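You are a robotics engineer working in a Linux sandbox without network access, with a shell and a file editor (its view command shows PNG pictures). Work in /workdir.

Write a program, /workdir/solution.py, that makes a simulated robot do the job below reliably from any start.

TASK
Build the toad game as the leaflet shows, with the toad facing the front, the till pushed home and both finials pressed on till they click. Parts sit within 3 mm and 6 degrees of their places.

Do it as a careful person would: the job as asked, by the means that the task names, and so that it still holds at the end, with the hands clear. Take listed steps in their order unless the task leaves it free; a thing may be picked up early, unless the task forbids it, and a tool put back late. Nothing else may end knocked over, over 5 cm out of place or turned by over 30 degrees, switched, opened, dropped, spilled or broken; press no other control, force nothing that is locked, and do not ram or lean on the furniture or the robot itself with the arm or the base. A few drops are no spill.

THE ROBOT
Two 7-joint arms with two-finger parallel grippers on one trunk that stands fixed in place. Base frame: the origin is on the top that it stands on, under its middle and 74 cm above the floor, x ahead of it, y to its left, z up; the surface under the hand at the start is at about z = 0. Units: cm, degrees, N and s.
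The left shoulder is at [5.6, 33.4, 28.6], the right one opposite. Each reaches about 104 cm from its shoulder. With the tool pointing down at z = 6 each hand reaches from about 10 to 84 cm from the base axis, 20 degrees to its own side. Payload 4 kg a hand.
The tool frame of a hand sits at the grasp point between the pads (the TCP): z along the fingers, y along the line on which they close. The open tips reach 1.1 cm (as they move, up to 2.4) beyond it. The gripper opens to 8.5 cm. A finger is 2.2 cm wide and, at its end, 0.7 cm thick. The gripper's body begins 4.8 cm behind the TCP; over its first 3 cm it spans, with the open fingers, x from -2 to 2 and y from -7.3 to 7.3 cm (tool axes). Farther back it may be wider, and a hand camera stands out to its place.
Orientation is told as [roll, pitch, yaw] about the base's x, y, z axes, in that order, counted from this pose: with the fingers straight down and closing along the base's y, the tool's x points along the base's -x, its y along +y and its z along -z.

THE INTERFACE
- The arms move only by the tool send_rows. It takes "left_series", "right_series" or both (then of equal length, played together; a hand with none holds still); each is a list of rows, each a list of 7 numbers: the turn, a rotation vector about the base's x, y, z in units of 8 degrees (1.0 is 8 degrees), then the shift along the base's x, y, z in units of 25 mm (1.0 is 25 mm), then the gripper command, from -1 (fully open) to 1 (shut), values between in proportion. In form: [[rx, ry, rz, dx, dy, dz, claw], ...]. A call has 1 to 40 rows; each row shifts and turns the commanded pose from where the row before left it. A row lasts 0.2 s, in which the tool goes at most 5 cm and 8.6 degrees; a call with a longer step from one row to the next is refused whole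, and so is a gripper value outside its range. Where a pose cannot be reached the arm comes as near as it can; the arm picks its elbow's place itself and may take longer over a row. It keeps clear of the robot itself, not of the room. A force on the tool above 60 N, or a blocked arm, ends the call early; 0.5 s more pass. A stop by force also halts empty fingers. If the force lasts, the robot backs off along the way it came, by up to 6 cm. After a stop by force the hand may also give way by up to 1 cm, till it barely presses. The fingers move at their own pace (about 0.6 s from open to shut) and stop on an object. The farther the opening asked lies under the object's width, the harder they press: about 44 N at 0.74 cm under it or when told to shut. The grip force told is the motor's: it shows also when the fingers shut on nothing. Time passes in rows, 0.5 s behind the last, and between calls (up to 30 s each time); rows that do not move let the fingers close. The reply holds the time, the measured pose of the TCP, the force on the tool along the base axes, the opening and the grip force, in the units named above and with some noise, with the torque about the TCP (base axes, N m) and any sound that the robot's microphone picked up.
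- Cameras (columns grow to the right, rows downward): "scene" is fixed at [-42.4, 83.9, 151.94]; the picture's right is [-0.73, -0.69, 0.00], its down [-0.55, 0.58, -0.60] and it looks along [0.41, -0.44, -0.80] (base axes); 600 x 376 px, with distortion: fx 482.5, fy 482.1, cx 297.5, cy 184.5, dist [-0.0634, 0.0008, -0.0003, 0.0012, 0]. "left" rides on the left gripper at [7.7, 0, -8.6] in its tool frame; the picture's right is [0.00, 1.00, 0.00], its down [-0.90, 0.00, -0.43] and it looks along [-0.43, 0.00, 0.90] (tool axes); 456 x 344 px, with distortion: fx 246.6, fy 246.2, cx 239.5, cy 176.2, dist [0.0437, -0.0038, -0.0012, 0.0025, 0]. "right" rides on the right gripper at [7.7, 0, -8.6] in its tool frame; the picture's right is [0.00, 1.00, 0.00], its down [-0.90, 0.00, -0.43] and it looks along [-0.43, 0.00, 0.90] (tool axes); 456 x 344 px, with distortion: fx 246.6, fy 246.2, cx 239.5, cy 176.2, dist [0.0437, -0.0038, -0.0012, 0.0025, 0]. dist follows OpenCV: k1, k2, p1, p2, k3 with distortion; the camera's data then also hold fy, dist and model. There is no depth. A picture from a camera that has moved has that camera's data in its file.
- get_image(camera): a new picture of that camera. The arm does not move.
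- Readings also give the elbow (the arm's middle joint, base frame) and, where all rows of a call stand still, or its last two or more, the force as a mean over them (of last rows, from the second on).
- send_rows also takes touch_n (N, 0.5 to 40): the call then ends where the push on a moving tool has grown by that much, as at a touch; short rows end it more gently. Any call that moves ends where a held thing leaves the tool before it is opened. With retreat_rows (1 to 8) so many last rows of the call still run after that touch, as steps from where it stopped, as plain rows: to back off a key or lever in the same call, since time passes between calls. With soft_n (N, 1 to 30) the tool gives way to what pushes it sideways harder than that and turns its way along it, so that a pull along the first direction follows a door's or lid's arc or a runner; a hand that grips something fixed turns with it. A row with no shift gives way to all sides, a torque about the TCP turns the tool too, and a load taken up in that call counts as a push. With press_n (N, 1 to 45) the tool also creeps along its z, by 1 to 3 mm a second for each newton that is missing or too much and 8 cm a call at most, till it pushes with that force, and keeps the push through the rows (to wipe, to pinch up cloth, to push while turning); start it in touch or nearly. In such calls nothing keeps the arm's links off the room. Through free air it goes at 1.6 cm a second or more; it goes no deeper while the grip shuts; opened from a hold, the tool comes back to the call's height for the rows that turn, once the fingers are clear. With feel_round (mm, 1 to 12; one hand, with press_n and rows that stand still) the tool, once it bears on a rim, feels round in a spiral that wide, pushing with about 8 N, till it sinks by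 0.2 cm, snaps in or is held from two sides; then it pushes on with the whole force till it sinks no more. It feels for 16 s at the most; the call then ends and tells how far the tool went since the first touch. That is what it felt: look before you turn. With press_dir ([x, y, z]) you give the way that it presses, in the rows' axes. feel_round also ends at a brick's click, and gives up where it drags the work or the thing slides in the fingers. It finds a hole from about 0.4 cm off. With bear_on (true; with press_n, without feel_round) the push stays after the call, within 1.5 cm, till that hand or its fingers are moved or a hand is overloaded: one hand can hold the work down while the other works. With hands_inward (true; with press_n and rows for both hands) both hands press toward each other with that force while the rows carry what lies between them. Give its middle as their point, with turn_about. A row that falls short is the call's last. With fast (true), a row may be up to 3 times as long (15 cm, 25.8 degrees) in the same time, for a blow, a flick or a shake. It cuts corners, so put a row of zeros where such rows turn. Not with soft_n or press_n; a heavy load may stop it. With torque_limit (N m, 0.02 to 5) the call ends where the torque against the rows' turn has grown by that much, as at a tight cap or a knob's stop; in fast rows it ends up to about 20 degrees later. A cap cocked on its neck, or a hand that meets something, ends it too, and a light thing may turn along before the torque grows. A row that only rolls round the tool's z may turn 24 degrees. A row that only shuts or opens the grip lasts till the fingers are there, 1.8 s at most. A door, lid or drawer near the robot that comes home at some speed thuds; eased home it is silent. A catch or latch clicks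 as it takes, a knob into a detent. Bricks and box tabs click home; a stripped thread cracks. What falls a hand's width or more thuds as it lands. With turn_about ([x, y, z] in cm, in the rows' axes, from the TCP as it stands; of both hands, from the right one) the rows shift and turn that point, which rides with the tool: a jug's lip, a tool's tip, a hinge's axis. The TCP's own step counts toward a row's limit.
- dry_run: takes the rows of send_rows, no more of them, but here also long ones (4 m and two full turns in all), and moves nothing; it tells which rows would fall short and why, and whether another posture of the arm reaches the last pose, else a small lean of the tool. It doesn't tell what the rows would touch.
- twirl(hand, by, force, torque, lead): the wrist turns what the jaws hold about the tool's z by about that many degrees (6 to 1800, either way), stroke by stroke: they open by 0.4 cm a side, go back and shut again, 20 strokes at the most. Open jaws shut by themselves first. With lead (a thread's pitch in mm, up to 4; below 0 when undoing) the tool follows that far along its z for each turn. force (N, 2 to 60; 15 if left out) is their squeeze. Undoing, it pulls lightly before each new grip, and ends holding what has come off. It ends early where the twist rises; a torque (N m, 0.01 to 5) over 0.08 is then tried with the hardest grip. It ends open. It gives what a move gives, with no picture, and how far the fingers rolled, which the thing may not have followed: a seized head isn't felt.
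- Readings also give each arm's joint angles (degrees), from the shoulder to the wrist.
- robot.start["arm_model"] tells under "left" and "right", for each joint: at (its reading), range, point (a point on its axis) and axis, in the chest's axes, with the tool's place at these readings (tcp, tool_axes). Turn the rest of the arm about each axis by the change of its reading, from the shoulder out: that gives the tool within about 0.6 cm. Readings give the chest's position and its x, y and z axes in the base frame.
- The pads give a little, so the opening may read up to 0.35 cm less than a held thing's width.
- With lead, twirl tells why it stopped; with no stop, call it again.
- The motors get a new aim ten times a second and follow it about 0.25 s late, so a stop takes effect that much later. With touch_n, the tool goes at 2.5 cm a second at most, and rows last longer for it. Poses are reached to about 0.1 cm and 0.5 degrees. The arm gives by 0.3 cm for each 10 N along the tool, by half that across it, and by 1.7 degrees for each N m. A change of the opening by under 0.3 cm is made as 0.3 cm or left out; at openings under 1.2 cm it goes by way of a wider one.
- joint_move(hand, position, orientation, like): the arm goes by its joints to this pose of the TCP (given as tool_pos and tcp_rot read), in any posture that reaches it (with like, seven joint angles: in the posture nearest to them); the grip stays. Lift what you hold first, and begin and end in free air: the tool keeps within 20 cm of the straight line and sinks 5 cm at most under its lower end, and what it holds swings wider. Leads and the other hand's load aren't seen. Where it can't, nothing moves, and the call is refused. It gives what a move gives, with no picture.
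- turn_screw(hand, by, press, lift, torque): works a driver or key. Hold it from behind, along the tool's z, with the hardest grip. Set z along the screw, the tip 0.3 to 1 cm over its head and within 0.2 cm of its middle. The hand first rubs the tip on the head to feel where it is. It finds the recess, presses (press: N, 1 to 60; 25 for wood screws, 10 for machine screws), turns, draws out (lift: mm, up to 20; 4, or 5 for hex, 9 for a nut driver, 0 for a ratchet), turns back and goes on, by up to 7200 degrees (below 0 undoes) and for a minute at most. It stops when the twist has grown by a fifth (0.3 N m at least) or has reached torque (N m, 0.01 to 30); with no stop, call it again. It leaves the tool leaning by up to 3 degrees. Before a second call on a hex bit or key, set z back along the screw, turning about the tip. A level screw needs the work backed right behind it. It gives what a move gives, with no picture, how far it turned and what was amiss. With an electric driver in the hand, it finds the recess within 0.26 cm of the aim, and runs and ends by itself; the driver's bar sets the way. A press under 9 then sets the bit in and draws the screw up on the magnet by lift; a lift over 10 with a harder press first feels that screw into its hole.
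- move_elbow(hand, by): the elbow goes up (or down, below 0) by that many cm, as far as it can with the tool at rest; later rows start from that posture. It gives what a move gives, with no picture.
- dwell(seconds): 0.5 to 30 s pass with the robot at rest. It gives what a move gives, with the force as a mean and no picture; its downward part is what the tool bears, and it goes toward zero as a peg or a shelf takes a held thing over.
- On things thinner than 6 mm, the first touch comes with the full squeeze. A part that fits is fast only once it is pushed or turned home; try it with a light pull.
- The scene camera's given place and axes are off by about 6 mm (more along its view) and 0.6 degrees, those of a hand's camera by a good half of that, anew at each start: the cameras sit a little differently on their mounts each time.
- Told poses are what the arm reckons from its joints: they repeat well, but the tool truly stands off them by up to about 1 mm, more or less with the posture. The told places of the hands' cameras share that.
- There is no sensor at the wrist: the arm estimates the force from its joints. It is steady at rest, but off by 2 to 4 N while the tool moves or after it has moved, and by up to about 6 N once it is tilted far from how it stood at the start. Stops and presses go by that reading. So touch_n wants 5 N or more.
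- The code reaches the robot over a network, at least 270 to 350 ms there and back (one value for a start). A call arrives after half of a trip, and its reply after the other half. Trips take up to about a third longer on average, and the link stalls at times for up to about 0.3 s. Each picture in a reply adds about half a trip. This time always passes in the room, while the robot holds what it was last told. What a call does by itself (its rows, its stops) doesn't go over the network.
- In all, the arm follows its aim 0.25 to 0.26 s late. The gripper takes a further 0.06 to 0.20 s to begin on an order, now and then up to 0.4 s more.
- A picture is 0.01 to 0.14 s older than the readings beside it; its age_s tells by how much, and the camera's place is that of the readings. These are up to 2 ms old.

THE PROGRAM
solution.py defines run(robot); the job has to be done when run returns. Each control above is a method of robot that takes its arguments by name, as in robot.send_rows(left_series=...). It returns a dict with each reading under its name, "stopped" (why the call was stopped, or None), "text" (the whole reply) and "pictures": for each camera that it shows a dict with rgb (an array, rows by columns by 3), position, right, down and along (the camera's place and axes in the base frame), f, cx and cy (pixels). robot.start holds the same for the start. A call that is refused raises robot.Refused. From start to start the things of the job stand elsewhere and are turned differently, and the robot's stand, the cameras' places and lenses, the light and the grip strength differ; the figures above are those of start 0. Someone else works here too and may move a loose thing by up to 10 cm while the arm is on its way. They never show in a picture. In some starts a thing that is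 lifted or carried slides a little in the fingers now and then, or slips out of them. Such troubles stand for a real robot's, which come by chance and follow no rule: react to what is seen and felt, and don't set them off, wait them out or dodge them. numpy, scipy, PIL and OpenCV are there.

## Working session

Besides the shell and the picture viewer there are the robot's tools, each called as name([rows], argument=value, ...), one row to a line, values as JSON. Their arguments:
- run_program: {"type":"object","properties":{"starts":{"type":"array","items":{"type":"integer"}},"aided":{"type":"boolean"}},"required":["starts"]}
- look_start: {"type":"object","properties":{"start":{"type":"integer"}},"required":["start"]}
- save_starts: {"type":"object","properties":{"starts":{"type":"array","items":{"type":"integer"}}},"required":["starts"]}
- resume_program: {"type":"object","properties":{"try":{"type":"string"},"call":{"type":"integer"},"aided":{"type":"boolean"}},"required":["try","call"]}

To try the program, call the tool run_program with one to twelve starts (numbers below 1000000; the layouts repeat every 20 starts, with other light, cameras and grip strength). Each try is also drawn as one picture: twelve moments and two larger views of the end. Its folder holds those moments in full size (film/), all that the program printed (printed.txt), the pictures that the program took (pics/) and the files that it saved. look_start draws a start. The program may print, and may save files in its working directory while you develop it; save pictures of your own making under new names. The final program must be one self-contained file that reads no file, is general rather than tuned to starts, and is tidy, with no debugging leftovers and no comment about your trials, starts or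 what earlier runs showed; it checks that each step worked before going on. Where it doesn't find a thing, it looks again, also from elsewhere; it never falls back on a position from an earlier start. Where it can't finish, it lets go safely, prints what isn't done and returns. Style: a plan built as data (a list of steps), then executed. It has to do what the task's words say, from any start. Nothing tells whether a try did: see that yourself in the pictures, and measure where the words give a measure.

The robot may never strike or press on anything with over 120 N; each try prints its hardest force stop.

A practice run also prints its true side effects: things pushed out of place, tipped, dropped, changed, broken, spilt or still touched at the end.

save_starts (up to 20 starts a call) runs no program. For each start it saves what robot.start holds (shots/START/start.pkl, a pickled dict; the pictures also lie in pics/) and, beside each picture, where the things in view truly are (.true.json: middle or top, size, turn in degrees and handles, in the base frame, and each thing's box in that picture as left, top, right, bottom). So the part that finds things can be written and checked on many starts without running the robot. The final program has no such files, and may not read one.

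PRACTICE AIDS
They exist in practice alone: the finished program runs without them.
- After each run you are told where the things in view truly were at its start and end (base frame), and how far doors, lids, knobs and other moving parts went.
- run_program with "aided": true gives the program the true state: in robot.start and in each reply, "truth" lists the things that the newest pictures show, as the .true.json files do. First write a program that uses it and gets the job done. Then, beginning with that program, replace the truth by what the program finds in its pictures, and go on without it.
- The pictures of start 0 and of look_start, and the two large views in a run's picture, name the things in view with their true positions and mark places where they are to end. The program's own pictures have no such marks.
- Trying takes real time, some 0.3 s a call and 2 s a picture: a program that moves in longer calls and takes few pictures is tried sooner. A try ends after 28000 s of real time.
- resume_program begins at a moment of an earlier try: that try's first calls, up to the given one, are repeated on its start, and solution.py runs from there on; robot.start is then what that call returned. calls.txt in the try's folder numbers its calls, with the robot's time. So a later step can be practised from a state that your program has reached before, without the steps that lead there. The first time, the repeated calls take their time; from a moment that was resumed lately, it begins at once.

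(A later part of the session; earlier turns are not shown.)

```bash
cd /workdir && cat src/d_view.py
```

```text
# ---------------------------------------------------------------------------
# Pictures
# ---------------------------------------------------------------------------

# Each material is a line of tones (log red/green, log blue/green), counted from
# the deck's cream, and the width of that line. Gloss draws a tone toward grey.
MATERIALS = {
    "cream": ([(-0.03, 0.08), (0.07, -0.12)], 0.06),
    "wood": ([(0.24, -0.12), (0.42, -0.5)], 0.06),
    "table": ([(0.3, 0.2), (0.68, -0.22), (0.87, -0.85)], 0.09),
    "brass": ([(0.25, -0.8), (0.5, -1.3), (0.9, -2.2), (0.9, -1.45), (1.4, -1.2)], 0.12),
    "green": ([(-0.6, 0.1), (-0.8, -0.35), (-1.5, -0.25)], 0.18),
    "red": ([(1.0, 0.4), (1.5, 0), (2.4, 0)], 0.15),
    "grey": ([(-0.1, 0.42), (-0.2, 0.55)], 0.1)}
LOOKS = {"tray": "wood", "paper": "grey", "pad": "grey", "red fold": "red", "wood fold": "wood", "rim": "cream"}
CREAM = np.array([0.2, -0.62])
TONE_STEP, TONE_LIMIT = 0.025, 2.5


def material_table():
    """For each tone, the chance of each material."""
    axis = np.arange(-TONE_LIMIT, TONE_LIMIT + TONE_STEP, TONE_STEP)
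    tones = np.stack(np.meshgrid(axis, axis, indexing="ij"), -1)
    scores = []
    for line, width in MATERIALS.values():
        points = np.vstack([np.linspace(a, b, 12) for a, b in zip(line, line[1:])])
        scores.append((1 + (length(tones[:, :, None] - points).min(2) / width) ** 2 / 6) ** -4)
    return np.float32(scores / np.sum(scores, 0))


MATERIAL_TABLE = material_table()


def small_motion(values):
    """A shift (three values) and a turn (three more) as one pose."""
    return shift(values[:3]) @ turn(values[3:6])


def sample(image, pixels):
    """The image's values at pixel places given as rows x columns x 2; zero outside."""
    return cv2.remap(image, pixels.astype(np.float32), None, cv2.INTER_LINEAR)


def fill(canvas, corners, value):
    outline = cv2.convexHull(np.int32(np.clip(corners, -4000, 4000) * 16))
    cv2.fillConvexPoly(canvas, outline, value, shift=4)


def camera_pose(picture):
    pose = shift(picture["position"])
    pose[:3, :3] = Rotation.from_matrix(np.array([picture["right"], picture["down"], picture["along"]]).T).as_matrix()
    return pose


class Camera:
    """What is known of a hand camera: its told mount, that mount's error and its colour cast."""

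    def __init__(self, picture, tool):
        self.mount = inv(tool) @ camera_pose(picture)
        self.error, self.cream = np.eye(4), CREAM


class View:
    """One picture from a hand camera, with the hand as it then stood."""

    def __init__(self, picture, camera, gap, reading):
        self.camera, self.told, self.gap, self.reading = camera, camera_pose(picture), gap, reading
        self.focal = np.array([picture["f"], picture.get("fy", picture["f"])])
        self.centre = np.array([picture["cx"], picture["cy"]])
        self.dist = np.array(picture.get("dist", np.zeros(5)), float)
        self.light = cv2.GaussianBlur(((picture["rgb"].astype(np.float32) + 0.5) / 256) ** 2.2, (0, 0), 0.6)
        logs = np.log(self.light + 0.002)
        self.tones = logs[..., [0, 2]] - logs[..., [1]]
        self.develop()

    def develop(self):
        """Applies the camera's calibration and sorts the pixels by material."""
        self.pose, self.tool = self.told @ self.camera.error, self.told @ inv(self.camera.mount)
        self.eye, self.hand = self.pose[:3, 3], [Body(shape, self.tool) for shape in gripper_shapes(round(self.gap, 1))]
        cells = np.rint((np.clip(self.tones - self.camera.cream, -TONE_LIMIT, TONE_LIMIT) + TONE_LIMIT) / TONE_STEP)
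        chance = dict(zip(MATERIALS, MATERIAL_TABLE[:, cells[..., 0].astype(int), cells[..., 1].astype(int)]))
        brightness = self.light[..., 1]
        deck = np.average(brightness, weights=chance["cream"] * brightness + 1e-9)
        chance["dark"] = 1 / (1 + (brightness / np.float32(0.25 * deck)) ** 4)
        chance["cream"] = chance["cream"] * (1 - chance["dark"])
        total = self.light.sum(2)
        chance["rim"] = 1 / (1 + (0.35 * cv2.dilate(cv2.blur(total, (3, 3)), np.ones((11, 11), np.uint8)) / total) ** 4)
        chance["red fold"], chance["wood fold"] = chance["red"], chance["wood"] + chance["table"] + chance["brass"]
        chance["paper"] = chance["grey"] * np.clip(brightness / 0.1 - 1, 0, 1)
        darkest = cv2.erode(cv2.blur(brightness, (3, 3)), np.ones((25, 25), np.uint8))
        chance["pad"] = (0.3 + 0.7 * chance["grey"]) / (1 + (1.8 * darkest / brightness) ** 6)
        chance["tray"] = chance["wood"] + chance["brass"] + chance["red"]
        chance["brass"] = np.maximum(chance["brass"], 0.45 * np.clip(10 * self.light[..., 0] - 7.5, 0, 1))
        self.chance = chance
        self.open = 1 - self.covered(patches(self.hand), 3)

    def project(self, points):
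        local = (points - self.eye) @ self.pose[:3, :3]
        x, y = np.clip(np.moveaxis(local[..., :2] / np.maximum(local[..., 2:], 1e-3), -1, 0), -3, 3)
        k1, k2, p1, p2, k3 = self.dist
        r = np.minimum(x * x + y * y, 2)
        gain = 1 + r * (k1 + r * (k2 + r * k3))
        return np.stack([x * gain + 2 * p1 * x * y + p2 * (r + 2 * x * x),
                         y * gain + 2 * p2 * x * y + p1 * (r + 2 * y * y)], -1) * self.focal + self.centre

    def covered(self, solids, margin):
        """One where these solids, grown by some pixels, show in the picture, else zero."""
        canvas = np.zeros(self.light.shape[:2], np.float32)
        for solid in solids:
            if np.min((solid.points - self.eye) @ self.pose[:3, 2]) > 1:
                fill(canvas, self.project(solid.points), 1.0)
        return cv2.dilate(canvas, np.ones((2 * margin + 1,) * 2, np.uint8))


# ---------------------------------------------------------------------------
# Finding things by their coloured silhouettes
# ---------------------------------------------------------------------------

Match = namedtuple("Match", "score share seen pose")


class Evidence:
    """What some views show round a place, laid out on a level grid through it.

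    Pixels that the hand or the given solids cover count neither for nor against anything.
    """

    def __init__(self, views, solids, middle, half, cell):
        self.middle, self.cell = np.array(middle, float), cell
        self.half = np.ceil(np.broadcast_to(half, 2) / cell).astype(int)
        xs, ys = (np.arange(-n, n + 1) * cell for n in self.half)
        self.grid = np.stack(np.meshgrid(xs, ys, 0.0), -1)[:, :, 0] + middle
        self.layers = []
        for view in views:
            pixels = view.project(self.grid)
            known = sample(view.open * (1 - view.covered(solids, 1)), pixels)
            if known.any():
                self.layers.append((view, pixels, known, {}))

    @staticmethod
    def votes(layer, colour):
        view, pixels, known, cache = layer
        if colour not in cache:
            cache[colour] = known * (1.75 * sample(view.chance[colour], pixels) - 0.75)
        return cache[colour]

    def agreed(self, colour):
        """Where the views agree on this colour."""
        votes = sum(self.votes(layer, colour) for layer in self.layers)
        seen = sum(layer[2] for layer in self.layers)
        return np.uint8(votes > np.maximum(0.4 * seen, 0.4) * np.ones(self.grid.shape[:2]))

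    def blobs(self, colour, area):
        """Middles of the patches of this colour, the largest first."""
        _, _, stats, middles = cv2.connectedComponentsWithStats(self.agreed(colour))
        areas = stats[:, cv2.CC_STAT_AREA] * self.cell ** 2
        return [self.middle + np.r_[(middles[label] - self.half) * self.cell, 0]
                for label in 1 + np.argsort(-areas[1:]) if areas[label] > area]

    def match(self, group, pose, colours, span):
        """Slides a group of bodies from a pose by up to span; gives the best fit of their colours."""
        drawing = patches(Body(shape, pose @ place) for shape, place in group)
        corners = np.vstack([patch.points for patch in drawing])
        ends = np.cumsum([len(patch.points) for patch in drawing])[:-1]
        steps = np.ceil(np.broadcast_to(span, 2) / self.cell).astype(int)
        total, stencils = np.zeros(2 * steps[::-1] + 1, np.float32), []
        for layer in self.layers:
            eye = layer[0].eye
            cast = eye + (corners - eye) * (eye[2] - self.middle[2]) / np.maximum(eye[2] - corners[:, 2:], 1)
            cells = (cast - self.middle)[:, :2] / self.cell + self.half
            low = np.maximum(np.floor(cells.min(0)), steps).astype(int)
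            high = np.minimum(np.ceil(cells.max(0)) + 1, 2 * self.half + 1 - steps).astype(int)
            if np.any(high <= low):
                continue
            canvas = np.zeros(3 * (high - low)[::-1], np.uint8)
            for patch, corners_here in zip(drawing, np.split(3 * (cells - low) + 1, ends)):
                if patch.normal is None or patch.normal @ (eye - patch.points[0]) > 0:
                    fill(canvas, corners_here, colours.index(patch.colour) + 1 if patch.colour in colours else 0)
            canvas = canvas[1::3, 1::3]
            window = np.s_[low[1] - steps[1]:high[1] + steps[1], low[0] - steps[0]:high[0] + steps[0]]
            for number, colour in enumerate(colours, 1):
                stencil = np.float32(canvas == number)
                if stencil.any():
                    total += cv2.matchTemplate(self.votes(layer, colour)[window], stencil, cv2.TM_CCORR)
            stencils.append((layer[2][window], canvas > 0))
        row, column = np.unravel_index(total.argmax(), total.shape)
        seen = sum(known[row:, column:][:len(used), :len(used.T)][used].sum() for known, used in stencils)
        whole = max((used.sum() for _, used in stencils), default=0)
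        offset = (np.array([column, row]) - steps) * self.cell
        return Match(total.max() * self.cell ** 2, total.max() / (seen + 1), seen / (whole + 1), shift(*offset, 0) @ pose)


# ---------------------------------------------------------------------------
# Measuring things by their edges
# ---------------------------------------------------------------------------

# A shape in a view. Its pose is placing(values), for the values that are to be measured.
Sighting = namedtuple("Sighting", "shape view placing blockers")
Outline = namedtuple("Outline", "points pixels normals weights")
Measure = namedtuple("Measure", "values doubts support")


def outline(shape, pose, view, blockers):
    """The points where a view shows a shape against another colour, or a fold of a wall; their pixels, normals and colours."""
    edges, eye = shape.edges, apply(inv(pose), view.eye)
    rays = eye - edges.points
    facing = np.sort([(unit(rays) * normals).sum(1) for normals in (edges.first, edges.second)], axis=0)
    folds = (facing[0] > 0.12) & np.isin(edges.colours, ("red", "wood")) & ((edges.first * edges.second).sum(1) < 0.5)
    edges = edges._replace(colours=np.char.add(edges.colours, np.where(folds, " fold", "")))
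    chosen = np.flatnonzero(folds | (facing[0] * facing[1] < 0))
    pixels = view.project(apply(pose, edges.points[chosen]))
    chosen = chosen[np.all((pixels > 5) & (pixels < np.array(view.light.shape[1::-1]) - 6), axis=1)]
    points, tangents, first, second, colours = (column[chosen] for column in edges)
    across = np.cross(rays[chosen], tangents)
    beside = points + 0.006 * across * np.sign((across * (first + second)).sum(1, keepdims=True))
    hits = [other.entry(apply(inv(place), view.eye), apply(inv(place) @ pose, np.vstack([points, beside])))
            for other, place in [Body(shape, pose), *blockers]]
    shares, met = (np.array(column) for column in zip(*hits))
    backdrop = np.where(np.isfinite(shares.min(0)), met[shares.argmin(0), np.arange(2 * len(points))], "")
    ranges = length(rays[chosen])
    clear = (shares.min(0)[:len(points)] > 1 - 0.06 / ranges) & (backdrop[len(points):] != colours)
    clear &= length(across) > 0.2 * ranges
    pixels, ahead, outside = (view.project(apply(pose, places[clear])) for places in (
        points, points + 0.01 * tangents, beside))
    normals = unit((ahead - pixels)[:, ::-1] * (1, -1))
    normals *= np.sign(((outside - pixels) * normals).sum(1, keepdims=True))
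    return points[clear], pixels, normals, colours[clear]


def trace(shape, pose, view, blockers, reach):
    """Looks across the expected outline, so many pixels each way, for the edge of the thing's colour."""
    points, pixels, normals, colours = outline(shape, pose, view, blockers)
    offsets, weights = np.zeros(len(points)), np.zeros(len(points))
    steps = np.arange(-reach - 2.5, reach + 2.6, 0.5)
    for colour in set(colours):
        own = colours == colour
        places = pixels[own, None] + steps[:, None] * normals[own, None]
        light, chance = sample(view.light, places), sample(view.chance[colour], places)
        tone = np.exp(np.insert(MATERIALS[LOOKS.get(colour, colour)][0][1] + view.camera.cream, 1, 0))
        rise = light[:, 2:] - light[:, :-2]
        fold = colour.endswith("fold")
        shading = 0.6 if fold else 0.75
        rise = length(rise - shading * (rise @ unit(tone))[..., None] * unit(tone))[:, 3:-3]
        before, peak, after = rise[:, :-2], rise[:, 1:-1], rise[:, 2:]
        fitting = (0.05 + chance[:, :-10]) * (chance[:, 10:] if fold else 1.1 - chance[:, 10:])
        merit = (peak >= before) * (peak > after) * peak * fitting * (1 - 0.4 * (steps[5:-5] / reach) ** 2)
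        best = np.arange(len(merit)), merit.argmax(1)
        bend = np.minimum(before[best] - 2 * peak[best] + after[best], -1e-9)
        offsets[own] = steps[5:-5][best[1]] + np.clip(0.25 * (before[best] - after[best]) / bend, -0.25, 0.25)
        grain = 0.0015 + 0.01 * light.mean((1, 2))
        weights[own] = (merit[best] > 0) * fitting[best] / (1 + (grain / (peak[best] + 1e-9)) ** 2)
    return Outline(points, pixels + offsets[:, None] * normals, normals, weights)


def measure(sightings, spreads, reaches=(5, 2.5, 1.5)):
    """The values at which the shapes' outlines lie on the pictures' edges.

    The spreads tell how far each value is expected to lie from zero.
    """
    spreads = np.array(spreads, float)
    free = np.flatnonzero(spreads)
    values = np.zeros(len(spreads))
    for reach in reaches:
        traces = [trace(shape, placing(values), view, blockers, reach) for shape, view, placing, blockers in sightings]

        def misses(trial):
            return np.concatenate([((s.view.project(apply(s.placing(trial), t.points)) - t.pixels) * t.normals).sum(1)
                                   for s, t in zip(sightings, traces)])

        miss = misses(values)
        slopes = np.array([misses(values + 0.01 * step) - miss for step in np.diag(spreads)[free]]).T / 0.01
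        trust = np.concatenate([t.weights * 300 / (20 + t.weights.sum()) for t in traces])
        change = np.zeros(len(free))
        for width in np.geomspace(reach, 0.25 * reach, 6):
            closeness = 1 / (1 + ((miss + slopes @ change) / width) ** 2) ** 2
            weighted = slopes.T * trust * closeness
            normal = weighted @ slopes + np.eye(len(free))
            change = np.linalg.solve(normal, -weighted @ miss - values[free] / spreads[free])
        values[free] += change * spreads[free]
    doubts = np.zeros(len(spreads))
    doubts[free] = np.sqrt(np.diag(inv(normal))) * spreads[free]
    near = np.abs(miss + slopes @ change) < 1
    return Measure(values, doubts, np.concatenate([t.weights for t in traces])[near].sum() / (len(miss) + 5))


def nudged(body, values):
    """A body's pose after a small motion about its middle, along the base's axes."""
    return about(apply(body.pose, body.shape.middle), small_motion(values)) @ body.pose


def settle(body, views, spreads, blockers=(), reaches=(5, 2.5, 1.5)):
    """A body's pose as its edges in the views give it, and how well they support it."""
    found = measure([Sighting(body.shape, view, partial(nudged, body), [*view.hand, *blockers]) for view in views],
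                    spreads, reaches)
    return nudged(body, found.values), found


def follow_wall(shape, view, held, pads, blockers):
    """A wall's pose in the tool frame, in which it may have slid or pivoted; and how well the view supports it.

    The hand sees it edge on, with glare along it: the edges across it fix the pose, those along it only check it.
    """
    points, _, normals, _ = outline(shape, view.tool @ held, view, blockers)
    if len(points) < 8:
        return held, 0
    logs, across = np.log(view.light + 0.05), np.abs(normals[:, 1]) > 0.7
    rises = [length(cv2.Sobel(logs, -1, *order)) for order in ((0, 1), (1, 0))]
    rows, columns = (rise / (rise + 1.2) for rise in rises)
    columns = cv2.dilate(columns, np.ones((1, 3), np.uint8))
    weights = np.where(across, 0.25, 3 / max(1, np.sum(~across)))
    best = np.zeros(3)
    for spans in (np.s_[-0.2:0.21:0.1, -0.4:2.6:0.1, -12:12.1:0.5], np.s_[-0.12:0.13:0.03, -0.15:0.16:0.025, -0.75:0.8:0.125]):
        trials = best + np.mgrid[spans].reshape(3, -1).T
        pivots = Rotation.from_rotvec(trials[:, 2:] * Y, degrees=True).as_matrix()
        moved = (apply(held, points) - pads) @ pivots.transpose(0, 2, 1) + pads + (trials[:, :2] @ [X, Z])[:, None]
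        pixels = view.project(apply(view.tool, moved))
        support = np.where(across, sample(rows, pixels), sample(columns, pixels)) @ weights
        doubt = 0.12 * np.log1p(np.sum((trials * (10, 10, 1)) ** 2, axis=1)) + 7 * trials[:, 0] ** 2
        best = trials[np.argmax(support - doubt)]
    return about(pads, shift(best[0], 0, best[1]) @ turn(Y, best[2])) @ held, support.max() / weights.sum()


def calibrate(camera, views, cabinet):
    """Finds a camera's mount error and colour cast, and the cabinet's pose. False if the views disagree.

    The cabinet fixes the camera's bearing from afar, the hand's own pads from close by.
    """
    def shown(view, error):
        return view.pose @ inv(view.pose @ small_motion(error))

    def cabinet_pose(number, values):
        arm_error = np.r_[values[12:15], 0, 0, 0] + values[15 + 6 * number:][:6]
        return shown(views[number], values[6:12] + arm_error) @ nudged(cabinet, values)

    def pads_pose(view, values):
        return shown(view, values[6:12]) @ view.tool

    far = [Sighting(CABINET, view, partial(cabinet_pose, number), view.hand) for number, view in enumerate(views)]
    near = [Sighting(PADS, view, partial(pads_pose, view), ()) for view in views]
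    spreads = [1, 1, 0, 0, 0, 3] + [0.4] * 6 + [0.12] * 3 + [0.04] * 6 * len(views)
    for sightings, reaches in (far, (9, 6, 3)), (far + near, (7, 5, 3, 2, 1.5)):
        found = measure(sightings, spreads, reaches)
        if found.support < 0.4:
            return False
        cabinet.pose, camera.error = nudged(cabinet, found.values), camera.error @ small_motion(found.values[6:12])
        for view in views:
            view.develop()
    deck = apply(cabinet.pose, [[(x, y, DECK) for x in np.linspace(-4, 4, 9) for y in (-8, -2, -1, 0, 6, 7, 8)]])
    tones = np.vstack([sample(view.tones, view.project(deck))[sample(view.open, view.project(deck)) > 0.99]
                       for view in views])
    camera.cream = np.median(tones, axis=0)
    for view in views:
        view.develop()
    return True
```

```bash
cd /workdir && cat src/e_scene.py src/k_kin.py src/l_arm.py
```

```text
# ---------------------------------------------------------------------------
# What is on the table
# ---------------------------------------------------------------------------

class Thing:
    """A part or a piece of the furnishing, and where it was last seen. It is level if it lies in one of its rests."""

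    def __init__(self, kind, pose, level=True):
        self.kind, self.shape, self.pose, self.level, self.lost = kind, kind.shape, pose, level, False

    def __iter__(self):
        return iter((self.shape, self.pose))

    @property
    def middle(self):
        return apply(self.pose, self.shape.middle)


class Fitted(Thing):
    """A part in its seat: it goes where the cabinet goes. It isn't fast while it still needs a push."""

    def __init__(self, kind, seat, cabinet, fast=True):
        self.kind, self.shape, self.seat, self.cabinet, self.fast = kind, kind.shape, seat, cabinet, fast

    @property
    def pose(self):
        return self.cabinet.pose @ self.seat


def solids_of(bodies, above=-np.inf):
    return [patch for patch in patches(bodies) if patch.normal is None and patch.points[:, 2].max() > above]


def best_match(evidence, group, poses, colours, span):
    return max((evidence.match(group, pose, colours, span) for pose in poses), key=lambda match: match.score)


def sharpen(kind, group, match, views, solids, turns):
    """Searches finely round a rough match."""
    radius = kind.shape.radius
    for span in (0.3 * radius, 0.1 * radius):
        middle = apply(match.pose, kind.shape.middle)
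        evidence = Evidence(views, solids, middle, 2 * radius, min(0.25, radius / 22))
        poses = [about(middle, turn(Z, angle)) @ match.pose for angle in turns]
        match, turns = best_match(evidence, group, poses, kind.colours, span), np.divide(turns, 3)
    return match


def resting_poses(kind, views, solids, place):
    """For each way in which a part can rest, the pose near a place that explains the most pixels."""
    group, radius = [Body(kind.shape, SAME)], kind.shape.radius
    for rotation, period in kind.rests:
        rest = resting(kind.shape, rotation)
        evidence = Evidence(views, solids, place + apply(rest, kind.shape.middle), 2.5 * radius + 2, radius / 12)
        poses = [shift(place) @ turn(Z, angle) @ rest for angle in range(0, period, 15)]
        match = best_match(evidence, group, poses, kind.colours, 2 + radius / 4)
        if match.share > 0.1:
            yield sharpen(kind, group, match, views, solids, (-10, -5, 0, 5, 10)).pose


def tumbled_poses(kind, views, solids, place):
    """Poses near a place, turned any way and at any height, that explain its pixels; bred from random ones."""
    shape, random = kind.shape, np.random.default_rng(0)
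    levels = [Evidence(views, solids, place + height * Z, shape.radius + 2, 0.3) for height in np.arange(0.5, 9, 0.5)]
    middle = max(levels, key=lambda level: level.agreed(kind.colours[0]).sum()).middle
    evidence = Evidence(views, solids, middle, 2.5 * shape.radius + 2, shape.radius / 16)

    def matched(pose, span):
        return evidence.match([Body(shape, SAME)], raised_clear(shape, pose, place[2]), kind.colours, span)

    turns = Rotation.random(500, random_state=random).as_rotvec(degrees=True)
    found = [matched(shift(middle) @ turn(vector) @ shift(-shape.middle), 2 + shape.radius / 4) for vector in turns]
    for count, spread in (32, 12), (16, 7), (10, 4), (8, 2):
        found = sorted(found, key=lambda match: -match.score)[:count]
        for number, _ in itertools.product(range(count), range(15)):
            change = spread * random.normal(size=6) * (0, 0, shape.radius / 60, 1, 1, 1)
            trial = matched(nudged(Body(shape, found[number].pose), change), 0.2 * shape.radius)
            found[number] = max(found[number], trial, key=lambda match: match.score)
    return [match.pose for match in found if match.share > 0.2]


def raised_clear(shape, pose, ground):
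    return shift(0, 0, max(0, ground - lowest(shape, pose))) @ pose


Guess = namedtuple("Guess", "merit support part")


class Scene:
    """The furnishing, the loose parts and the parts already fitted to the cabinet."""

    def __init__(self):
        self.furnishing, self.loose, self.fitted = {}, [], {}

    @property
    def cabinet(self):
        return self.furnishing["cabinet"].pose

    def game(self):
        """The cabinet and what is fitted to it, in the cabinet's frame."""
        return [Body(CABINET, SAME)] + [Body(part.shape, part.seat) for part in self.fitted.values()]

    def bodies(self, *without):
        things = [*self.furnishing.values(), *self.loose, *self.fitted.values()]
        return [Body(*thing) for thing in things if thing not in without]

    def ground(self, point):
        """Height of what a part would stand on here."""
        tops = [0.0]
        for name, top in ("board", 0.8), ("rack", 0.8), ("cabinet", DECK):
            if name in self.furnishing:
                shape, pose = self.furnishing[name]
                if np.all(np.abs(apply(inv(pose), point)[:2]) < shape.corners.max(0)[:2]):
                    tops.append(top)
        return max(tops)

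    def missing(self):
        known = [part.kind.name for part in [*self.loose, *self.fitted.values()]]
        return [kind for name, kind in KINDS.items() if known.count(name) < kind.count]

    def agreement(self, thing, views, span=0.5):
        """How well the views bear out that a thing is still where it was."""
        radius = thing.shape.radius
        others = solids_of(self.bodies(thing), lowest(*thing) + 1)
        evidence = Evidence(views, others, thing.middle, 2 * radius, min(0.25, radius / 22))
        return evidence.match([Body(thing.shape, SAME)], thing.pose, thing.kind.colours, span)

    def gone(self, thing, views):
        """Whether the views show its place, and there neither its colour nor its edges."""
        match = self.agreement(thing, views)
        return match.seen > 0.5 and match.share < 0 and match.share + 2 * settle(
            thing, views, (0.15, 0.15, 0.05, 0, 0, 3), self.bodies(thing), (3, 1.5))[1].support < 0

    def find_furnishing(self, kind, views):
        """Searches the whole table for the cabinet, a tray or the leaflet."""
        old = self.furnishing.get(kind.name)
        group = self.game() if kind.shape is CABINET else [Body(kind.shape, SAME)]
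        solids = solids_of(self.loose, DECK) if kind.shape is CABINET else solids_of(self.bodies(old))
        if kind.shape is CABINET and any("red" in part.kind.colours for part in self.fitted.values()):
            kind = replace(kind, colours=["red", "brass", "dark", "green"])     # the walls tint the deck
        x = 58 if kind.shape is LEAFLET else 33
        evidence = Evidence(views, solids, (x, 0, kind.shape.middle[2]), (50, 80), 0.7)
        poses = [shift(x, 0, 0) @ turn(Z, angle) for angle in range(0, kind.rests[0][1], 10)]
        match = best_match(evidence, group, poses, kind.colours, (20, 50))
        flips = [match, match._replace(pose=match.pose @ HALF_TURN)][:1 + (kind.shape is CABINET)]
        match = max((sharpen(kind, group, flip, views, solids, (-6, -3, 0, 3, 6)) for flip in flips),
                    key=lambda flip: flip.score)
        if match.share > 0.05 and match.seen > 0.3:
            rim_near = kind.shape is BOARD and match.pose[0, 1] < 0
            thing = self.furnishing.setdefault(kind.name, Thing(kind, SAME))
            thing.pose, thing.lost = match.pose @ HALF_TURN if rim_near else match.pose, False
            return True
        return False

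    def find_parts(self, views, around, tumbled=False):
        """Searches round a place for the parts whose whereabouts aren't known, the best fits first."""
        for colour in "red", "brass":
            while wanted := [kind for kind in self.missing() if kind.colours[0] == colour]:
                spots = self.spots(views, colour, around)[:2 * len(wanted) + 3]
                guesses = [self.guess(Thing(kind, pose), views) for spot in spots for kind in wanted
                           for pose in resting_poses(kind, views, *spot)]
                if tumbled and not any(guess.support > 0.6 for guess in guesses):
                    guesses += [self.guess(Thing(kind, pose, level=False), views) for spot in spots[:2] for kind in wanted
                                for pose in tumbled_poses(kind, views, *spot)]
                count = len(self.loose)
                for merit, support, part in sorted(guesses, key=lambda guess: -guess.merit):
                    if part.kind in self.missing() and support > 0.35 and self.guess(part, views).merit > 0.6 * merit > 0:
                        self.loose.append(part)
                if len(self.loose) == count:
                    break

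    def guess(self, part, views):
        """Rates a part's pose by the pixels that it explains and by how well its edges fit."""
        support = self.refine(part, views) - (0 if part.level else 0.08)
        match = self.agreement(part, views)
        return Guess(match.score * support ** 2 * (match.seen > 0.5), support, part)

    def spots(self, views, colour, around):
        """Places with pixels of a colour that nothing known explains, each with the solids that may hide it."""
        found = []
        for level in 0, DECK:
            solids = solids_of(self.bodies(), level + 1) + solids_of(self.loose)
            for place in Evidence(views, solids, (*around[:2], level + 2), 22, 0.25).blobs(colour, 1):
                if abs(self.ground(place) - level) < 1:
                    found.append((solids, np.r_[place[:2], self.ground(place)]))
        return found

    def refine(self, thing, views):
        """Brings a thing's pose in line with its edges; gives how well they support it."""
        spreads = (0.4, 0.4, 0, 0, 0, 10) if thing.level else (0.4, 0.4, 0.4, 8, 8, 8)
        thing.pose, found = settle(thing, views, spreads, self.bodies(thing))
        if thing.shape is FINIAL and slope(thing.pose[:3, 2]) > 3:
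            thing.pose = thing.pose @ turn(Z, heading(thing.pose[2]) - 90)
        return found.support
# ---------------------------------------------------------------------------
# Arm kinematics
# ---------------------------------------------------------------------------

class Chain:
    """The joints of one arm, used to choose postures well inside their ranges."""

    REST = np.array([0.0, 20, -30, 90, 0, 70, 0])
    PULL = np.array([0.02, 0.1, 1.0, 0.0, 0.1, 0.05, 0.0])
    MARGIN = np.array([15.0, 15, 15, 5, 15, 8, 14])

    def __init__(self, model, chest):
        self.zero = np.array(model["at"])
        self.low, self.high = np.array(model["range"]).T
        self.points = apply(chest, model["point"])
        self.axes = unit(np.array(model["axis"]) @ chest[:3, :3].T)
        tool = shift(model["tcp"])
        tool[:3, :3] = Rotation.from_matrix(np.array(model["tool_axes"]).T).as_matrix()
        self.tool = chest @ tool

    def forward(self, angles):
        """Tool pose, and a point and an axis for each joint."""
        motion, points, axes = np.eye(4), [], []
        for point, axis, angle in zip(self.points, self.axes, angles - self.zero):
            points.append(apply(motion, point))
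            axes.append(motion[:3, :3] @ axis)
            step = turn(axis, angle)
            step[:3, 3] = point - step[:3, :3] @ point
            motion = motion @ step
        return motion @ self.tool, np.array(points), np.array(axes)

    def follow(self, goal, angles, relax=False):
        """Angles near the given ones that come close to the goal, and whether they are a valid answer.

        With relax, the spare freedom moves the arm toward its rest posture.
        """
        low, high = self.low + self.MARGIN, self.high - self.MARGIN
        for _ in range(60):
            pose, points, axes = self.forward(angles)
            error = np.r_[goal[:3, 3] - pose[:3, 3], rotvec(goal @ inv(pose)) / 2]
            jacobian = np.c_[np.radians(np.cross(axes, pose[:3, 3] - points)), axes / 2].T
            excess = np.clip(angles, low, high) - angles
            pull = self.PULL * 1e-3 * relax
            stiff = 0.05 * (excess != 0) * relax
            step = np.linalg.solve(30 * jacobian.T @ jacobian + np.diag(pull + stiff + 1e-3),
                                   30 * jacobian.T @ error + pull * (self.REST - angles) + stiff * excess)
            angles = angles + step * min(1, 25 / np.abs(step).max(initial=1e-9))
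            if np.abs(step).max() < 0.3:
                break
        inside = np.all((angles > self.low + 1) & (angles < self.high - 1))
        return angles, inside and length(error) < 0.3

    def postures(self, goal):
        """Easy postures that reach the goal, the easiest first."""
        wrist = goal[:3, 3] - 31 * goal[:3, 2] - self.points[1]
        seed = self.REST.copy()
        seed[0] = self.zero[0]
        _, points, axes = self.forward(seed)
        seed[0] += axes[0, 2] * ((heading(wrist) - heading(points[5] - points[1]) + 180) % 360 - 180)
        pose, _, axes = self.forward(seed)
        roll = rotvec(align(goal[:3, 2], pose[:3, 2]) @ goal @ inv(pose)) @ axes[6]
        answers = [self.follow(goal, np.r_[seed[:6], last], relax=True)
                   for last in (roll - 360, roll, roll + 360) if abs(last) < 235]
        return sorted((angles for angles, valid in answers if valid), key=self.strain)

    def strain(self, angles):
        room = np.minimum(angles - self.low, self.high - angles) / self.MARGIN
        straight_wrist = max(0, 1 - abs(angles[5]) / 20)
        return (self.PULL @ ((angles - self.REST) / 90) ** 2
                + np.sum(np.maximum(0, 1.3 - room) ** 2) + 2 * straight_wrist)


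# ---------------------------------------------------------------------------
# One arm
# ---------------------------------------------------------------------------

OPEN, SHUT = 8.5, 0.0
TOUCH = 7       # the force that counts as a touch


class Setback(Exception):
    """Something didn't go as planned."""


def raised(pose, height):
    """The pose, lifted to at least this height."""
    return shift(0, 0, max(0, height - pose[2, 3])) @ pose


def between(start, goal, pace):
    """Poses that lead from one pose to another in steps of a row."""
    distance, angle = apart(start, goal)
    count = int(np.ceil(max(distance / pace, angle / 7.5, 1)))
    return [blend(start, goal, share) for share in np.arange(1, count + 1) / count]


class Arm:
    """Moves a hand and keeps its latest readings.

    `tool` is the measured pose and `sent` the pose that the arm has been told to hold.
    A part in the hand is `part`, held by `grip`.
    """

    def __init__(self, robot, side):
        self.robot, self.side = robot, side
        self.outward = 1 if side == "left" else -1
        self.opening, self.part, self.grip, self.parked = OPEN, None, None, False
        self.offset = np.zeros(3)
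        self.read(robot.start)
        chest = shift(robot.start["chest position"])
        chest[:3, :3] = np.array(robot.start["chest axes"]).T
        self.chain = Chain(robot.start["arm_model"][side], chest)
        self.camera = Camera(robot.start["pictures"][side], self.tool)

    def read(self, reply, sent=None):
        self.tool = shift(reply[f"{self.side}_tool_pos"] + self.offset)
        self.tool[:3, :3] = Rotation.from_euler("xyz", reply[f"{self.side}_tcp_rot"], degrees=True).as_matrix()
        self.sent = self.tool = self.tool @ DOWN
        self.angles = np.array(reply[f"{self.side}_joint angles"])
        self.gap, self.force = reply[f"{self.side}_finger_gap"], np.array(reply[f"{self.side}_ft_force"])
        self.stopped = reply["stopped"]
        self.heard = " ".join(line for line in reply["text"].splitlines() if line.startswith("heard"))
        if sent is not None and not self.stopped and self.at(sent, 0.25, 0.7):
            self.sent = shift((self.tool - sent)[:3, 3] / 2) @ sent
        if self.part:
            self.part.pose = self.tool @ inv(self.grip.tool)
            if self.gap < 0.25:
                name, self.part.lost, self.part = self.part.kind.name, True, None
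                raise Setback(f"the {name} slipped out of the fingers")

    def look(self):
        return View(self.robot.get_image(camera=self.side)["pictures"][self.side], self.camera, self.gap, self.tool)

    def reconcile(self, views):
        """The tool's readings are off by a fixed shift. Views with the hand turned tell it from the camera's mount."""
        rows = np.vstack([np.c_[view.reading[:3, :3], X, Y] for view in views])
        answer = np.linalg.lstsq(rows, np.ravel([(view.told - view.reading)[:3, 3] for view in views]), rcond=None)[0]
        turns = Rotation.from_matrix([view.reading[:3, :3].T @ view.told[:3, :3] for view in views])
        self.camera.mount = shift(answer[:3]) @ turn(turns.mean().as_rotvec(degrees=True))
        offset = np.r_[answer[3:], 0]
        self.offset, self.tool, self.sent = self.offset + offset, shift(offset) @ self.tool, shift(offset) @ self.sent
        for view in views:
            view.develop()

    def at(self, pose, distance=0.5, angle=1.0):
        return np.all(np.less(apart(self.tool, pose), (distance, angle)))

    def fits(self, grip):
        """Whether the fingers stand as they do on a part that is so gripped."""
        return abs(self.gap - grip.width + 0.05) < 0.22

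    def play(self, poses, **options):
        """Sends the hand through poses that lie a row apart. False if it was stopped or fell short."""
        for first in range(0, len(poses), 40):
            chunk = poses[first:first + 40]
            rows = [[*(rotvec(b @ inv(a)) / 8).tolist(), *((b - a)[:3, 3] / 2.5).tolist(), 1 - 2 * self.opening / OPEN]
                    for a, b in zip([self.sent] + chunk, chunk)]
            self.read(self.robot.send_rows(**{f"{self.side}_series": rows}, **options), chunk[-1])
            if self.stopped or not self.at(chunk[-1], 2, 3):
                return False
        return True

    def glide(self, goal, pace=3.5, **options):
        return self.play(between(self.sent, goal, pace), **options)

    def go(self, goal, pace=3.5, **options):
        """Goes straight to a pose in free air."""
        if self.glide(goal, pace, **options) and not self.at(goal, 0.25) and length(self.force) < TOUCH + 2:
            self.glide(goal, pace, **options)
        if self.stopped or not self.at(goal):
            raise Setback(f"the {self.side} hand didn't get where it was sent")

    def move(self, offset, pace=3.5):
        self.go(shift(offset) @ self.sent, pace)

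    def feel(self, goal, pace=0.4, touch=TOUCH):
        """Goes toward a pose till the hand meets something; a touch that gives way again doesn't count."""
        for _ in range(4):
            before = self.tool
            if self.glide(goal, pace, touch_n=touch) or self.at(before, 0.08):
                break

    def press(self, force, rows=3, **options):
        """Pushes along the tool, then lets the push off."""
        self.play([self.sent] * rows, press_n=force, **options)
        heard = self.heard
        self.glide(self.sent @ shift(0, 0, -0.03 * force - 0.3), 1)
        return heard

    def close_in(self, goal):
        """Goes to a pose nearby as exactly as the arm can. It skips very small steps, hence the detours."""
        self.go(goal, 1.5)
        for _ in range(3):
            error = goal - self.tool
            if length(error[:2, 3]) > 0.06 or abs(error[2, 3]) > 0.1 or abs(rotvec(inv(goal) @ self.tool)[2]) > 0.15:
                self.play([shift(0, 0, 0.2) @ goal @ turn(Z, 0.7), goal])

    def set_fingers(self, opening):
        self.opening = min(opening, OPEN)
        self.play([self.sent])

    def swing(self, goal):
        """Poses that lead straight to the goal, rolling the way that ends in an easy posture; and that posture."""
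        postures = self.chain.postures(goal)
        if not postures:
            raise Setback(f"a place is out of the {self.side} arm's reach")
        posture = min(postures, key=lambda angles: self.chain.strain(angles) + abs(angles[6] - self.angles[6]) / 300)
        unrolled = align(self.sent[:3, 2], goal[:3, 2]) @ self.sent
        unrolled[:3, 3] = goal[:3, 3]
        wanted = posture[6] - self.chain.follow(unrolled, self.angles)[0][6]
        roll = rotvec(inv(unrolled) @ goal)[2]
        roll += 360 * np.round((wanted * self.chain.axes[6] @ self.chain.tool[:3, 2] - roll) / 360)
        distance, angle = apart(self.sent, unrolled)
        shares = np.linspace(0, 1, 2 + int(max(distance / (3.5 if self.part else 4.3), np.hypot(angle, roll) / 7.4)))
        return [blend(self.sent, unrolled, share) @ turn(Z, roll * share) for share in shares], posture

    def strain(self, tool):
        """How awkward a pose is for this arm."""
        postures = self.chain.postures(tool)
        return self.chain.strain(postures[0]) + max(0, -self.outward * tool[1, 3]) / 25 if postures else np.inf

    def cramped(self, posture):
        return self.chain.strain(self.angles) > self.chain.strain(posture) + 1.2

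    def twisted(self):
        """Whether the shoulder is wound so far from rest that rows would soon meet a joint's limit."""
        return abs(self.angles[2] - Chain.REST[2]) > 95 or abs(self.angles[0]) > 135

    def rearrange(self, goal, posture):
        """Goes by the joints, to take up an easy posture."""
        orientation = Rotation.from_matrix((goal @ DOWN)[:3, :3]).as_euler("xyz", degrees=True)
        self.read(self.robot.joint_move(hand=self.side, position=goal[:3, 3].tolist(),
                                        orientation=orientation.tolist(), like=posture.tolist()))
```

```bash
cd /workdir && cat src/m_plan.py src/n_job.py
```

```text
# ---------------------------------------------------------------------------
# Choosing grips and ways
# ---------------------------------------------------------------------------

# A way to take or leave a part: its pose, the fingers' opening there, and whether that is its seat.
Hold = namedtuple("Hold", "cost pose opening seated", defaults=[False])
Carry = namedtuple("Carry", "cost arm part grip source")
LIFTS = (0.4, 1.5, 3, 6, 10)
OVER_GAME = 24      # a height at which the hand is over the game
CLEAR_HEIGHT = 34   # and one at which it is over everything with any part
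STEEPEST = 56       # the most that the hand leans
AJAR = 0.8          # how far from home the till is let go
GAP = 0.35          # between a part and the cabinet when they are lined up


def cheapest(options):
    return min(filter(None, options), key=lambda option: option.cost, default=None)


def room(tools, gap, obstacles, enough=0.6):
    """How far the hand stays from the table and the obstacles at these poses; its body needs more."""
    least = enough
    for shape, margin in zip(gripper_shapes(round(gap, 1)), (0, 0.35)):
        bodies = [Body(shape, tool) for tool in tools]
        least = min(least, clearance(bodies, obstacles, enough + margin) - margin,
                    min(lowest(*body) for body in bodies) - margin)
    return least


class Planner:
    """Finds how a part gets to its seat: straight, or set down and taken anew on the way.

    It remembers what it has worked out, so it serves for one state of the scene only.
    """

    def __init__(self, scene, arms, part, step, cabinet):
        self.arms, self.part, self.step, self.cabinet = arms, part, step, cabinet
        self.around = scene.bodies(part, scene.furnishing["cabinet"], *scene.fitted.values()) + [Body(STAND, SAME)]
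        self.obstacles = self.around + [Body(shape, cabinet @ place) for shape, place in scene.game()]
        self.known = {}

    def remembered(self, work, *key):
        key = tuple(item.round(2).tobytes() if isinstance(item, np.ndarray) else item for item in key)
            self.known[key] = work()

    def hold(self, arm, pose, grip):
        """How the hand takes or leaves the part at this pose, from above; None if it can't."""
        tool = pose @ grip.tool
        lean = slope(-tool[:3, 2])
        if lean > STEEPEST or abs(tool[2, 1]) > 0.3 or room([tool], grip.width, self.obstacles) < 0.06:
            return None
        way = [shift(0, 0, lift) @ tool for lift in LIFTS]
        for play in 0.8, 0.5, 0.3, 0.15:
            opening = min(grip.width + 2 * play, OPEN)
            free = room(way, opening, self.obstacles + [Body(self.part.shape, pose)])
            if free > min(0.5 * play, 0.25) and room([tool], opening, self.obstacles) > 0.04:
                cost = max(arm.strain(tool), arm.strain(raised(tool, OVER_GAME))) + (lean / 40) ** 2 + 0.3 / free
                return Hold(cost, pose, opening) if cost < 12 else None
        return None

    def seating(self, arm, grip):
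        """The best way to bring the part, so held, into its seat."""
        def option(seat):
            if self.part.shape is not TILL:
                hold = self.hold(arm, self.cabinet @ seat, grip)
                return hold and hold._replace(seated=True)
            way = [self.cabinet @ shift(np.add(self.step.gates[0], (0, y, 0))) @ seat for y in (-GAP, 1, 3, 6 - AJAR)]
            first, last = self.hold(arm, way[0], grip), self.hold(arm, way[-1], grip)
            free = clearance([Body(TILL, pose) for pose in way], self.around, 1)
            if first and last and free > 0.2:
                return Hold(max(first.cost, last.cost) + 0.3 / free, self.cabinet @ seat, last.opening, True)
            return None

        return self.remembered(lambda: cheapest(option(self.step.seat @ twin) for twin in self.part.kind.twins),
                               "seating", arm, grip.tool)

    def can_seat(self):
        return any(self.seating(arm, grip) for arm in self.arms for grip in self.part.kind.grips)

    def spots(self, arm):
        """Free places on an arm's side of the table, the roomy and near ones first."""
        places = np.array(list(itertools.product(range(15, 56, 4), arm.outward * np.arange(-12, 61, 4), [0.0])))
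        free = np.min([shape.distance(apply(inv(pose), places + 0.4 * Z)) for shape, pose in self.obstacles], 0)
        feet = np.vstack([apply(pose, shape.corners)[:, :2] for shape, pose in self.obstacles])
        sides = ConvexHull(feet).equations      # the table reaches at least as far as the things on it
        free = np.minimum(free, 4 - np.max(places[:, :2] @ sides[:, :2].T + sides[:, 2], axis=1))
        free -= min(self.part.shape.radius, 6)
        merit = np.minimum(free, 6) - 0.12 * length(places - self.part.middle) - 0.2 * np.abs(places[:, 0] - 39)
        chosen = []
        for index in np.argsort(-merit):
            if free[index] > 0 and all(length(places[index] - place) > 9 for place in chosen):
                chosen.append(places[index])
        return chosen[:4]

    def staging(self, arm, grip, carries):
        """Where to set down the part, so held, to get it to its seat in so many more carries."""
        kind = self.part.kind
        for rotation, _ in kind.rests:
            rest = resting(kind.shape, rotation)
            back = -(rest @ grip.tool)[:3, 2]
            rock = np.clip(slope(back) - 42, 0, kind.steady if slope(rest[:3, 2]) < 1 else 0)
            rocked = shift(0, 0, 0.1) @ resting(kind.shape, turn(unit(np.cross(back, Z)), rock) @ rotation)
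            for spot in self.remembered(lambda: self.spots(arm), "spots", arm) if slope(back) - rock < STEEPEST else []:
                options = []
                for place in (shift(spot) @ turn(Z, angle) for angle in range(0, 360, 45)):
                    fits = clearance([Body(kind.shape, place @ rest)], self.obstacles, 1.1) > 1
                    hold = fits and self.hold(arm, place @ rocked, grip)
                    options += [(hold, place @ rest)] if hold else []
                for hold, landing in sorted(options, key=lambda option: option[0].cost):
                    if not carries or self.remembered(lambda: self.carry(landing, carries), "carry", landing, carries):
                        return hold
        return None

    def onward(self, arm, grip, carries):
        return self.seating(arm, grip) if carries == 1 else self.staging(arm, grip, carries - 1)

    def carry(self, pose, carries):
        """The first of so many carries that take the part from this pose to its seat, or None."""
        takings, best = [], None
        for arm, grip in itertools.product(self.arms, self.part.kind.grips):
            if arm.outward * pose[1, 3] > -15 and (carries > 1 or self.seating(arm, grip)):
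                hold = cheapest(self.hold(arm, pose @ twin, grip) for twin in self.part.kind.twins)
                takings += [Carry(hold.cost + grip.effort + arm.parked, arm, self.part, grip, hold)] if hold else []
        for taking in sorted(takings, key=lambda taking: taking.cost):
            if (not best or carries == 1) and (target := self.onward(taking.arm, taking.grip, carries)):
                best = cheapest([best, taking._replace(cost=taking.cost + target.cost)])
        return best


# ---------------------------------------------------------------------------
# The job
# ---------------------------------------------------------------------------

AIRSPACE = Shape(1.5, green=[box((-11, 11), (-9, 9), (0, 16.5))])


def overhead(point, height, yaw):
    return shift(np.clip(point[0], 22, 52), point[1], height) @ turn(Z, yaw) @ DOWN


class Askew(Setback):
    """A part lies so in the fingers that it has to be set down and taken anew."""


class Workshop:
    """The two arms and what they know of the table: moving about and looking."""

    def __init__(self, robot):
        self.robot, self.scene = robot, Scene()
        self.arms = self.right, self.left = Arm(robot, "right"), Arm(robot, "left")

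    def crossing_height(self, arm, path):
        """The least height at which the hand and its part pass well over everything along a path."""
        if len(self.scene.furnishing) < len(FURNISHING):
            return CLEAR_HEIGHT - 8
        obstacles = self.scene.bodies(arm.part) + [Body(AIRSPACE, self.scene.cabinet)]
        load = [Body(shape, SAME) for shape in gripper_shapes(round(max(arm.gap, arm.opening), 1))]
        load += [Body(arm.part.shape, inv(arm.grip.tool))] if arm.part else []
        for height in range(8, CLEAR_HEIGHT, 2):
            movers = [Body(shape, raised(tool, height) @ place) for tool in path[::2] + path[-1:] for shape, place in load]
            if min(lowest(*body) for body in movers) > 3 and clearance(movers, obstacles, 2.1) > 2:
                return height
        return CLEAR_HEIGHT

    def transit(self, arm, goal):
        """Takes a hand straight up, across and straight down to a pose."""
        path, posture = arm.swing(goal)
        height = self.crossing_height(arm, path)
        path = [raised(pose, height) for pose in path]
        easy = not arm.twisted()
        if easy:
            rise = between(arm.sent, path[0], 3.5) + path[:1] if path[0][2, 3] > arm.sent[2, 3] + 0.3 else []
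            easy = arm.play(rise + path[1:]) and not arm.cramped(posture)
            if arm.stopped:
                raise Setback(f"the {arm.side} arm met something")
        if not easy:
            if arm.tool[2, 3] < CLEAR_HEIGHT - 2:
                arm.glide(raised(arm.sent, CLEAR_HEIGHT))
            over = raised(goal, CLEAR_HEIGHT)
            inward = unit(arm.chain.points[1] - over[:3, 3]) * (1, 1, 0)
            arm.rearrange(over if arm.chain.postures(over) else shift(12 * inward) @ over, posture)
            arm.go(raised(goal, height))
        if not arm.at(goal):
            arm.go(goal)

    def park(self, arm):
        if not arm.parked:
            poses = [overhead((33, 50 * arm.outward), 36, yaw) for yaw in range(0, 360, 45)]
            self.transit(arm, min(poses, key=lambda pose: arm.strain(pose) + apart(arm.tool, pose)[1] / 90))
            arm.parked = True

    def give_turn(self, arm):
        """Clears the table's airspace for one arm."""
        self.park(self.left if arm is self.right else self.right)
        arm.parked = False

    def view(self, arm, point, height, yaw):
        arm.opening = arm.opening if arm.part else OPEN
        self.transit(arm, overhead(point, height, yaw))
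        return arm.look()

    def views_round(self, arm, point, height, yaws):
        return [self.view(arm, point - 5 * turn(Z, yaw)[:3, 0], height, yaw) for yaw in yaws]

    def looker(self, point):
        """The arm that is to look at a place."""
        near = [arm for arm in self.arms if arm.outward * point[1] > -15]
        arm = min(near, key=lambda arm: (arm.parked, -arm.outward * point[1]))
        self.give_turn(arm)
        return arm

    def survey(self):
        """Finds the furnishing, calibrates each hand's camera on the cabinet and finds the parts."""
        overviews = {self.right: self.view(self.right, (34, -22), 42, 0), self.left: self.view(self.left, (34, 28), 42, 0)}
        views = list(overviews.values())
        if not self.scene.find_furnishing(FURNISHING["cabinet"], views):
            self.find_cabinet()
        for arm, tray in (self.left, "rack"), (self.right, "board"):
            self.give_turn(arm)
            self.calibrate(arm, overviews[arm])
            for name in "board", "rack", "leaflet":
                self.scene.find_furnishing(FURNISHING[name], views)
            if tray in self.scene.furnishing:
                self.explore(self.scene.furnishing[tray].middle, [overviews[arm]])
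        self.search()

    def calibrate(self, arm, overview):
        cabinet = self.scene.furnishing["cabinet"]
        for _ in range(3):
            views = [overview] + [self.view(arm, cabinet.middle + 2 * turn(Z, yaw)[:3, 0], 26, yaw) for yaw in (-90, 180)]
            arm.reconcile(views)
            if calibrate(arm.camera, views, cabinet):
                return
            self.find_cabinet()
            self.give_turn(arm)
            overview = self.view(arm, cabinet.middle, 38, 0)
        raise Setback("the cabinet can't be measured")

    def find_cabinet(self):
        """Looks for the cabinet from higher up, from more and more places."""
        known, views = self.scene.furnishing.get("cabinet"), []
        for point in [known.middle if known else (32, 5), (32, 5), (32, -12), (32, 24)]:
            arm = self.looker(point)
            views += [self.view(arm, point, 38, yaw) for yaw in (-90, 180)]
            if self.scene.find_furnishing(FURNISHING["cabinet"], views):
                self.scene.refine(self.scene.furnishing["cabinet"], views)
                return
        raise Setback("the cabinet can't be found")

    def explore(self, point, earlier=()):
        """Looks at a place from two sides, forgets the parts that are gone from there and adds those not known."""
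        arm, scene = self.looker(point), self.scene
        height = 25 + scene.ground(point) / 2
        views = [self.view(arm, point, height, yaw) for yaw in ((180, 90) if arm is self.left else (180, -30))]
        scene.loose = [part for part in scene.loose if not part.lost and not scene.gone(part, views)]
        known = list(scene.loose)
        views += earlier
        scene.find_parts(views, point, 22)
        for part in scene.loose[len(known):]:
            scene.refine(part, views)

    def search(self, wanted=None):
        """Looks for the parts that aren't where they were: there first, then all over the table."""
        places = [part.middle for part in self.scene.loose if part.lost]
        self.scene.loose = [part for part in self.scene.loose if not part.lost]
        start = places[0] if places else np.zeros(3)
        grid = [np.array((x, y, 0.0)) for x in (24, 44) for y in range(-44, 45, 22)]
        for point in places + sorted(grid, key=lambda point: length(point - start)):
            if self.scene.missing():
                self.explore(point)

    def track_cabinet(self, view):
        cabinet = self.scene.furnishing["cabinet"]
        pose, found = settle(cabinet, [view], (0.3, 0.3, 0, 0, 0, 1.5), self.scene.bodies(cabinet), (7, 3, 1.5))
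        if found.support < 0.35:
            cabinet.lost = True
            raise Setback("the cabinet isn't where it was")
        cabinet.pose = pose

    def track_part(self, arm, view):
        """Measures how a wall or the till lies between the fingers, in which it may have slid or pivoted."""
        part, held, down = arm.part, inv(arm.grip.tool), -view.tool[2, :3]
        pads = (0, 0, fingertip(arm.grip.width) - 0.8)
        blockers = [*view.hand, *self.scene.bodies(part)]

        def fit(start, reaches):
            def moved(values):
                return about(pads, small_motion(values)) @ start

            sighting = Sighting(part.shape, view, lambda values: view.tool @ moved(values), blockers)
            found = measure([sighting], (0.15, 0.03, 0.15, 0.1, 1.5, 0.1), reaches)
            return found.support, moved(found.values)

        def merit(found):
            support, pose = found
            return support - 0.1 * length(apply(pose @ inv(held), pads) - pads) - 0.01 * apart(pose, held)[1]

        starts = [about(pads, shift(slide * down) @ turn(Y, pivot)) @ held
                  for slide in (0, 0.4, 0.8, 1.4, 2, 2.7) for pivot in (0, -4, 4, -9, 9, -15, 15)]
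        support, held = fit(max((fit(start, (5, 2.5)) for start in starts), key=merit)[1], (2.5, 1.5))
        if support < 0.25:
            raise Askew(f"the {part.kind.name} has shifted in the fingers")
        arm.grip, part.pose = arm.grip._replace(tool=inv(held)), view.tool @ held
```

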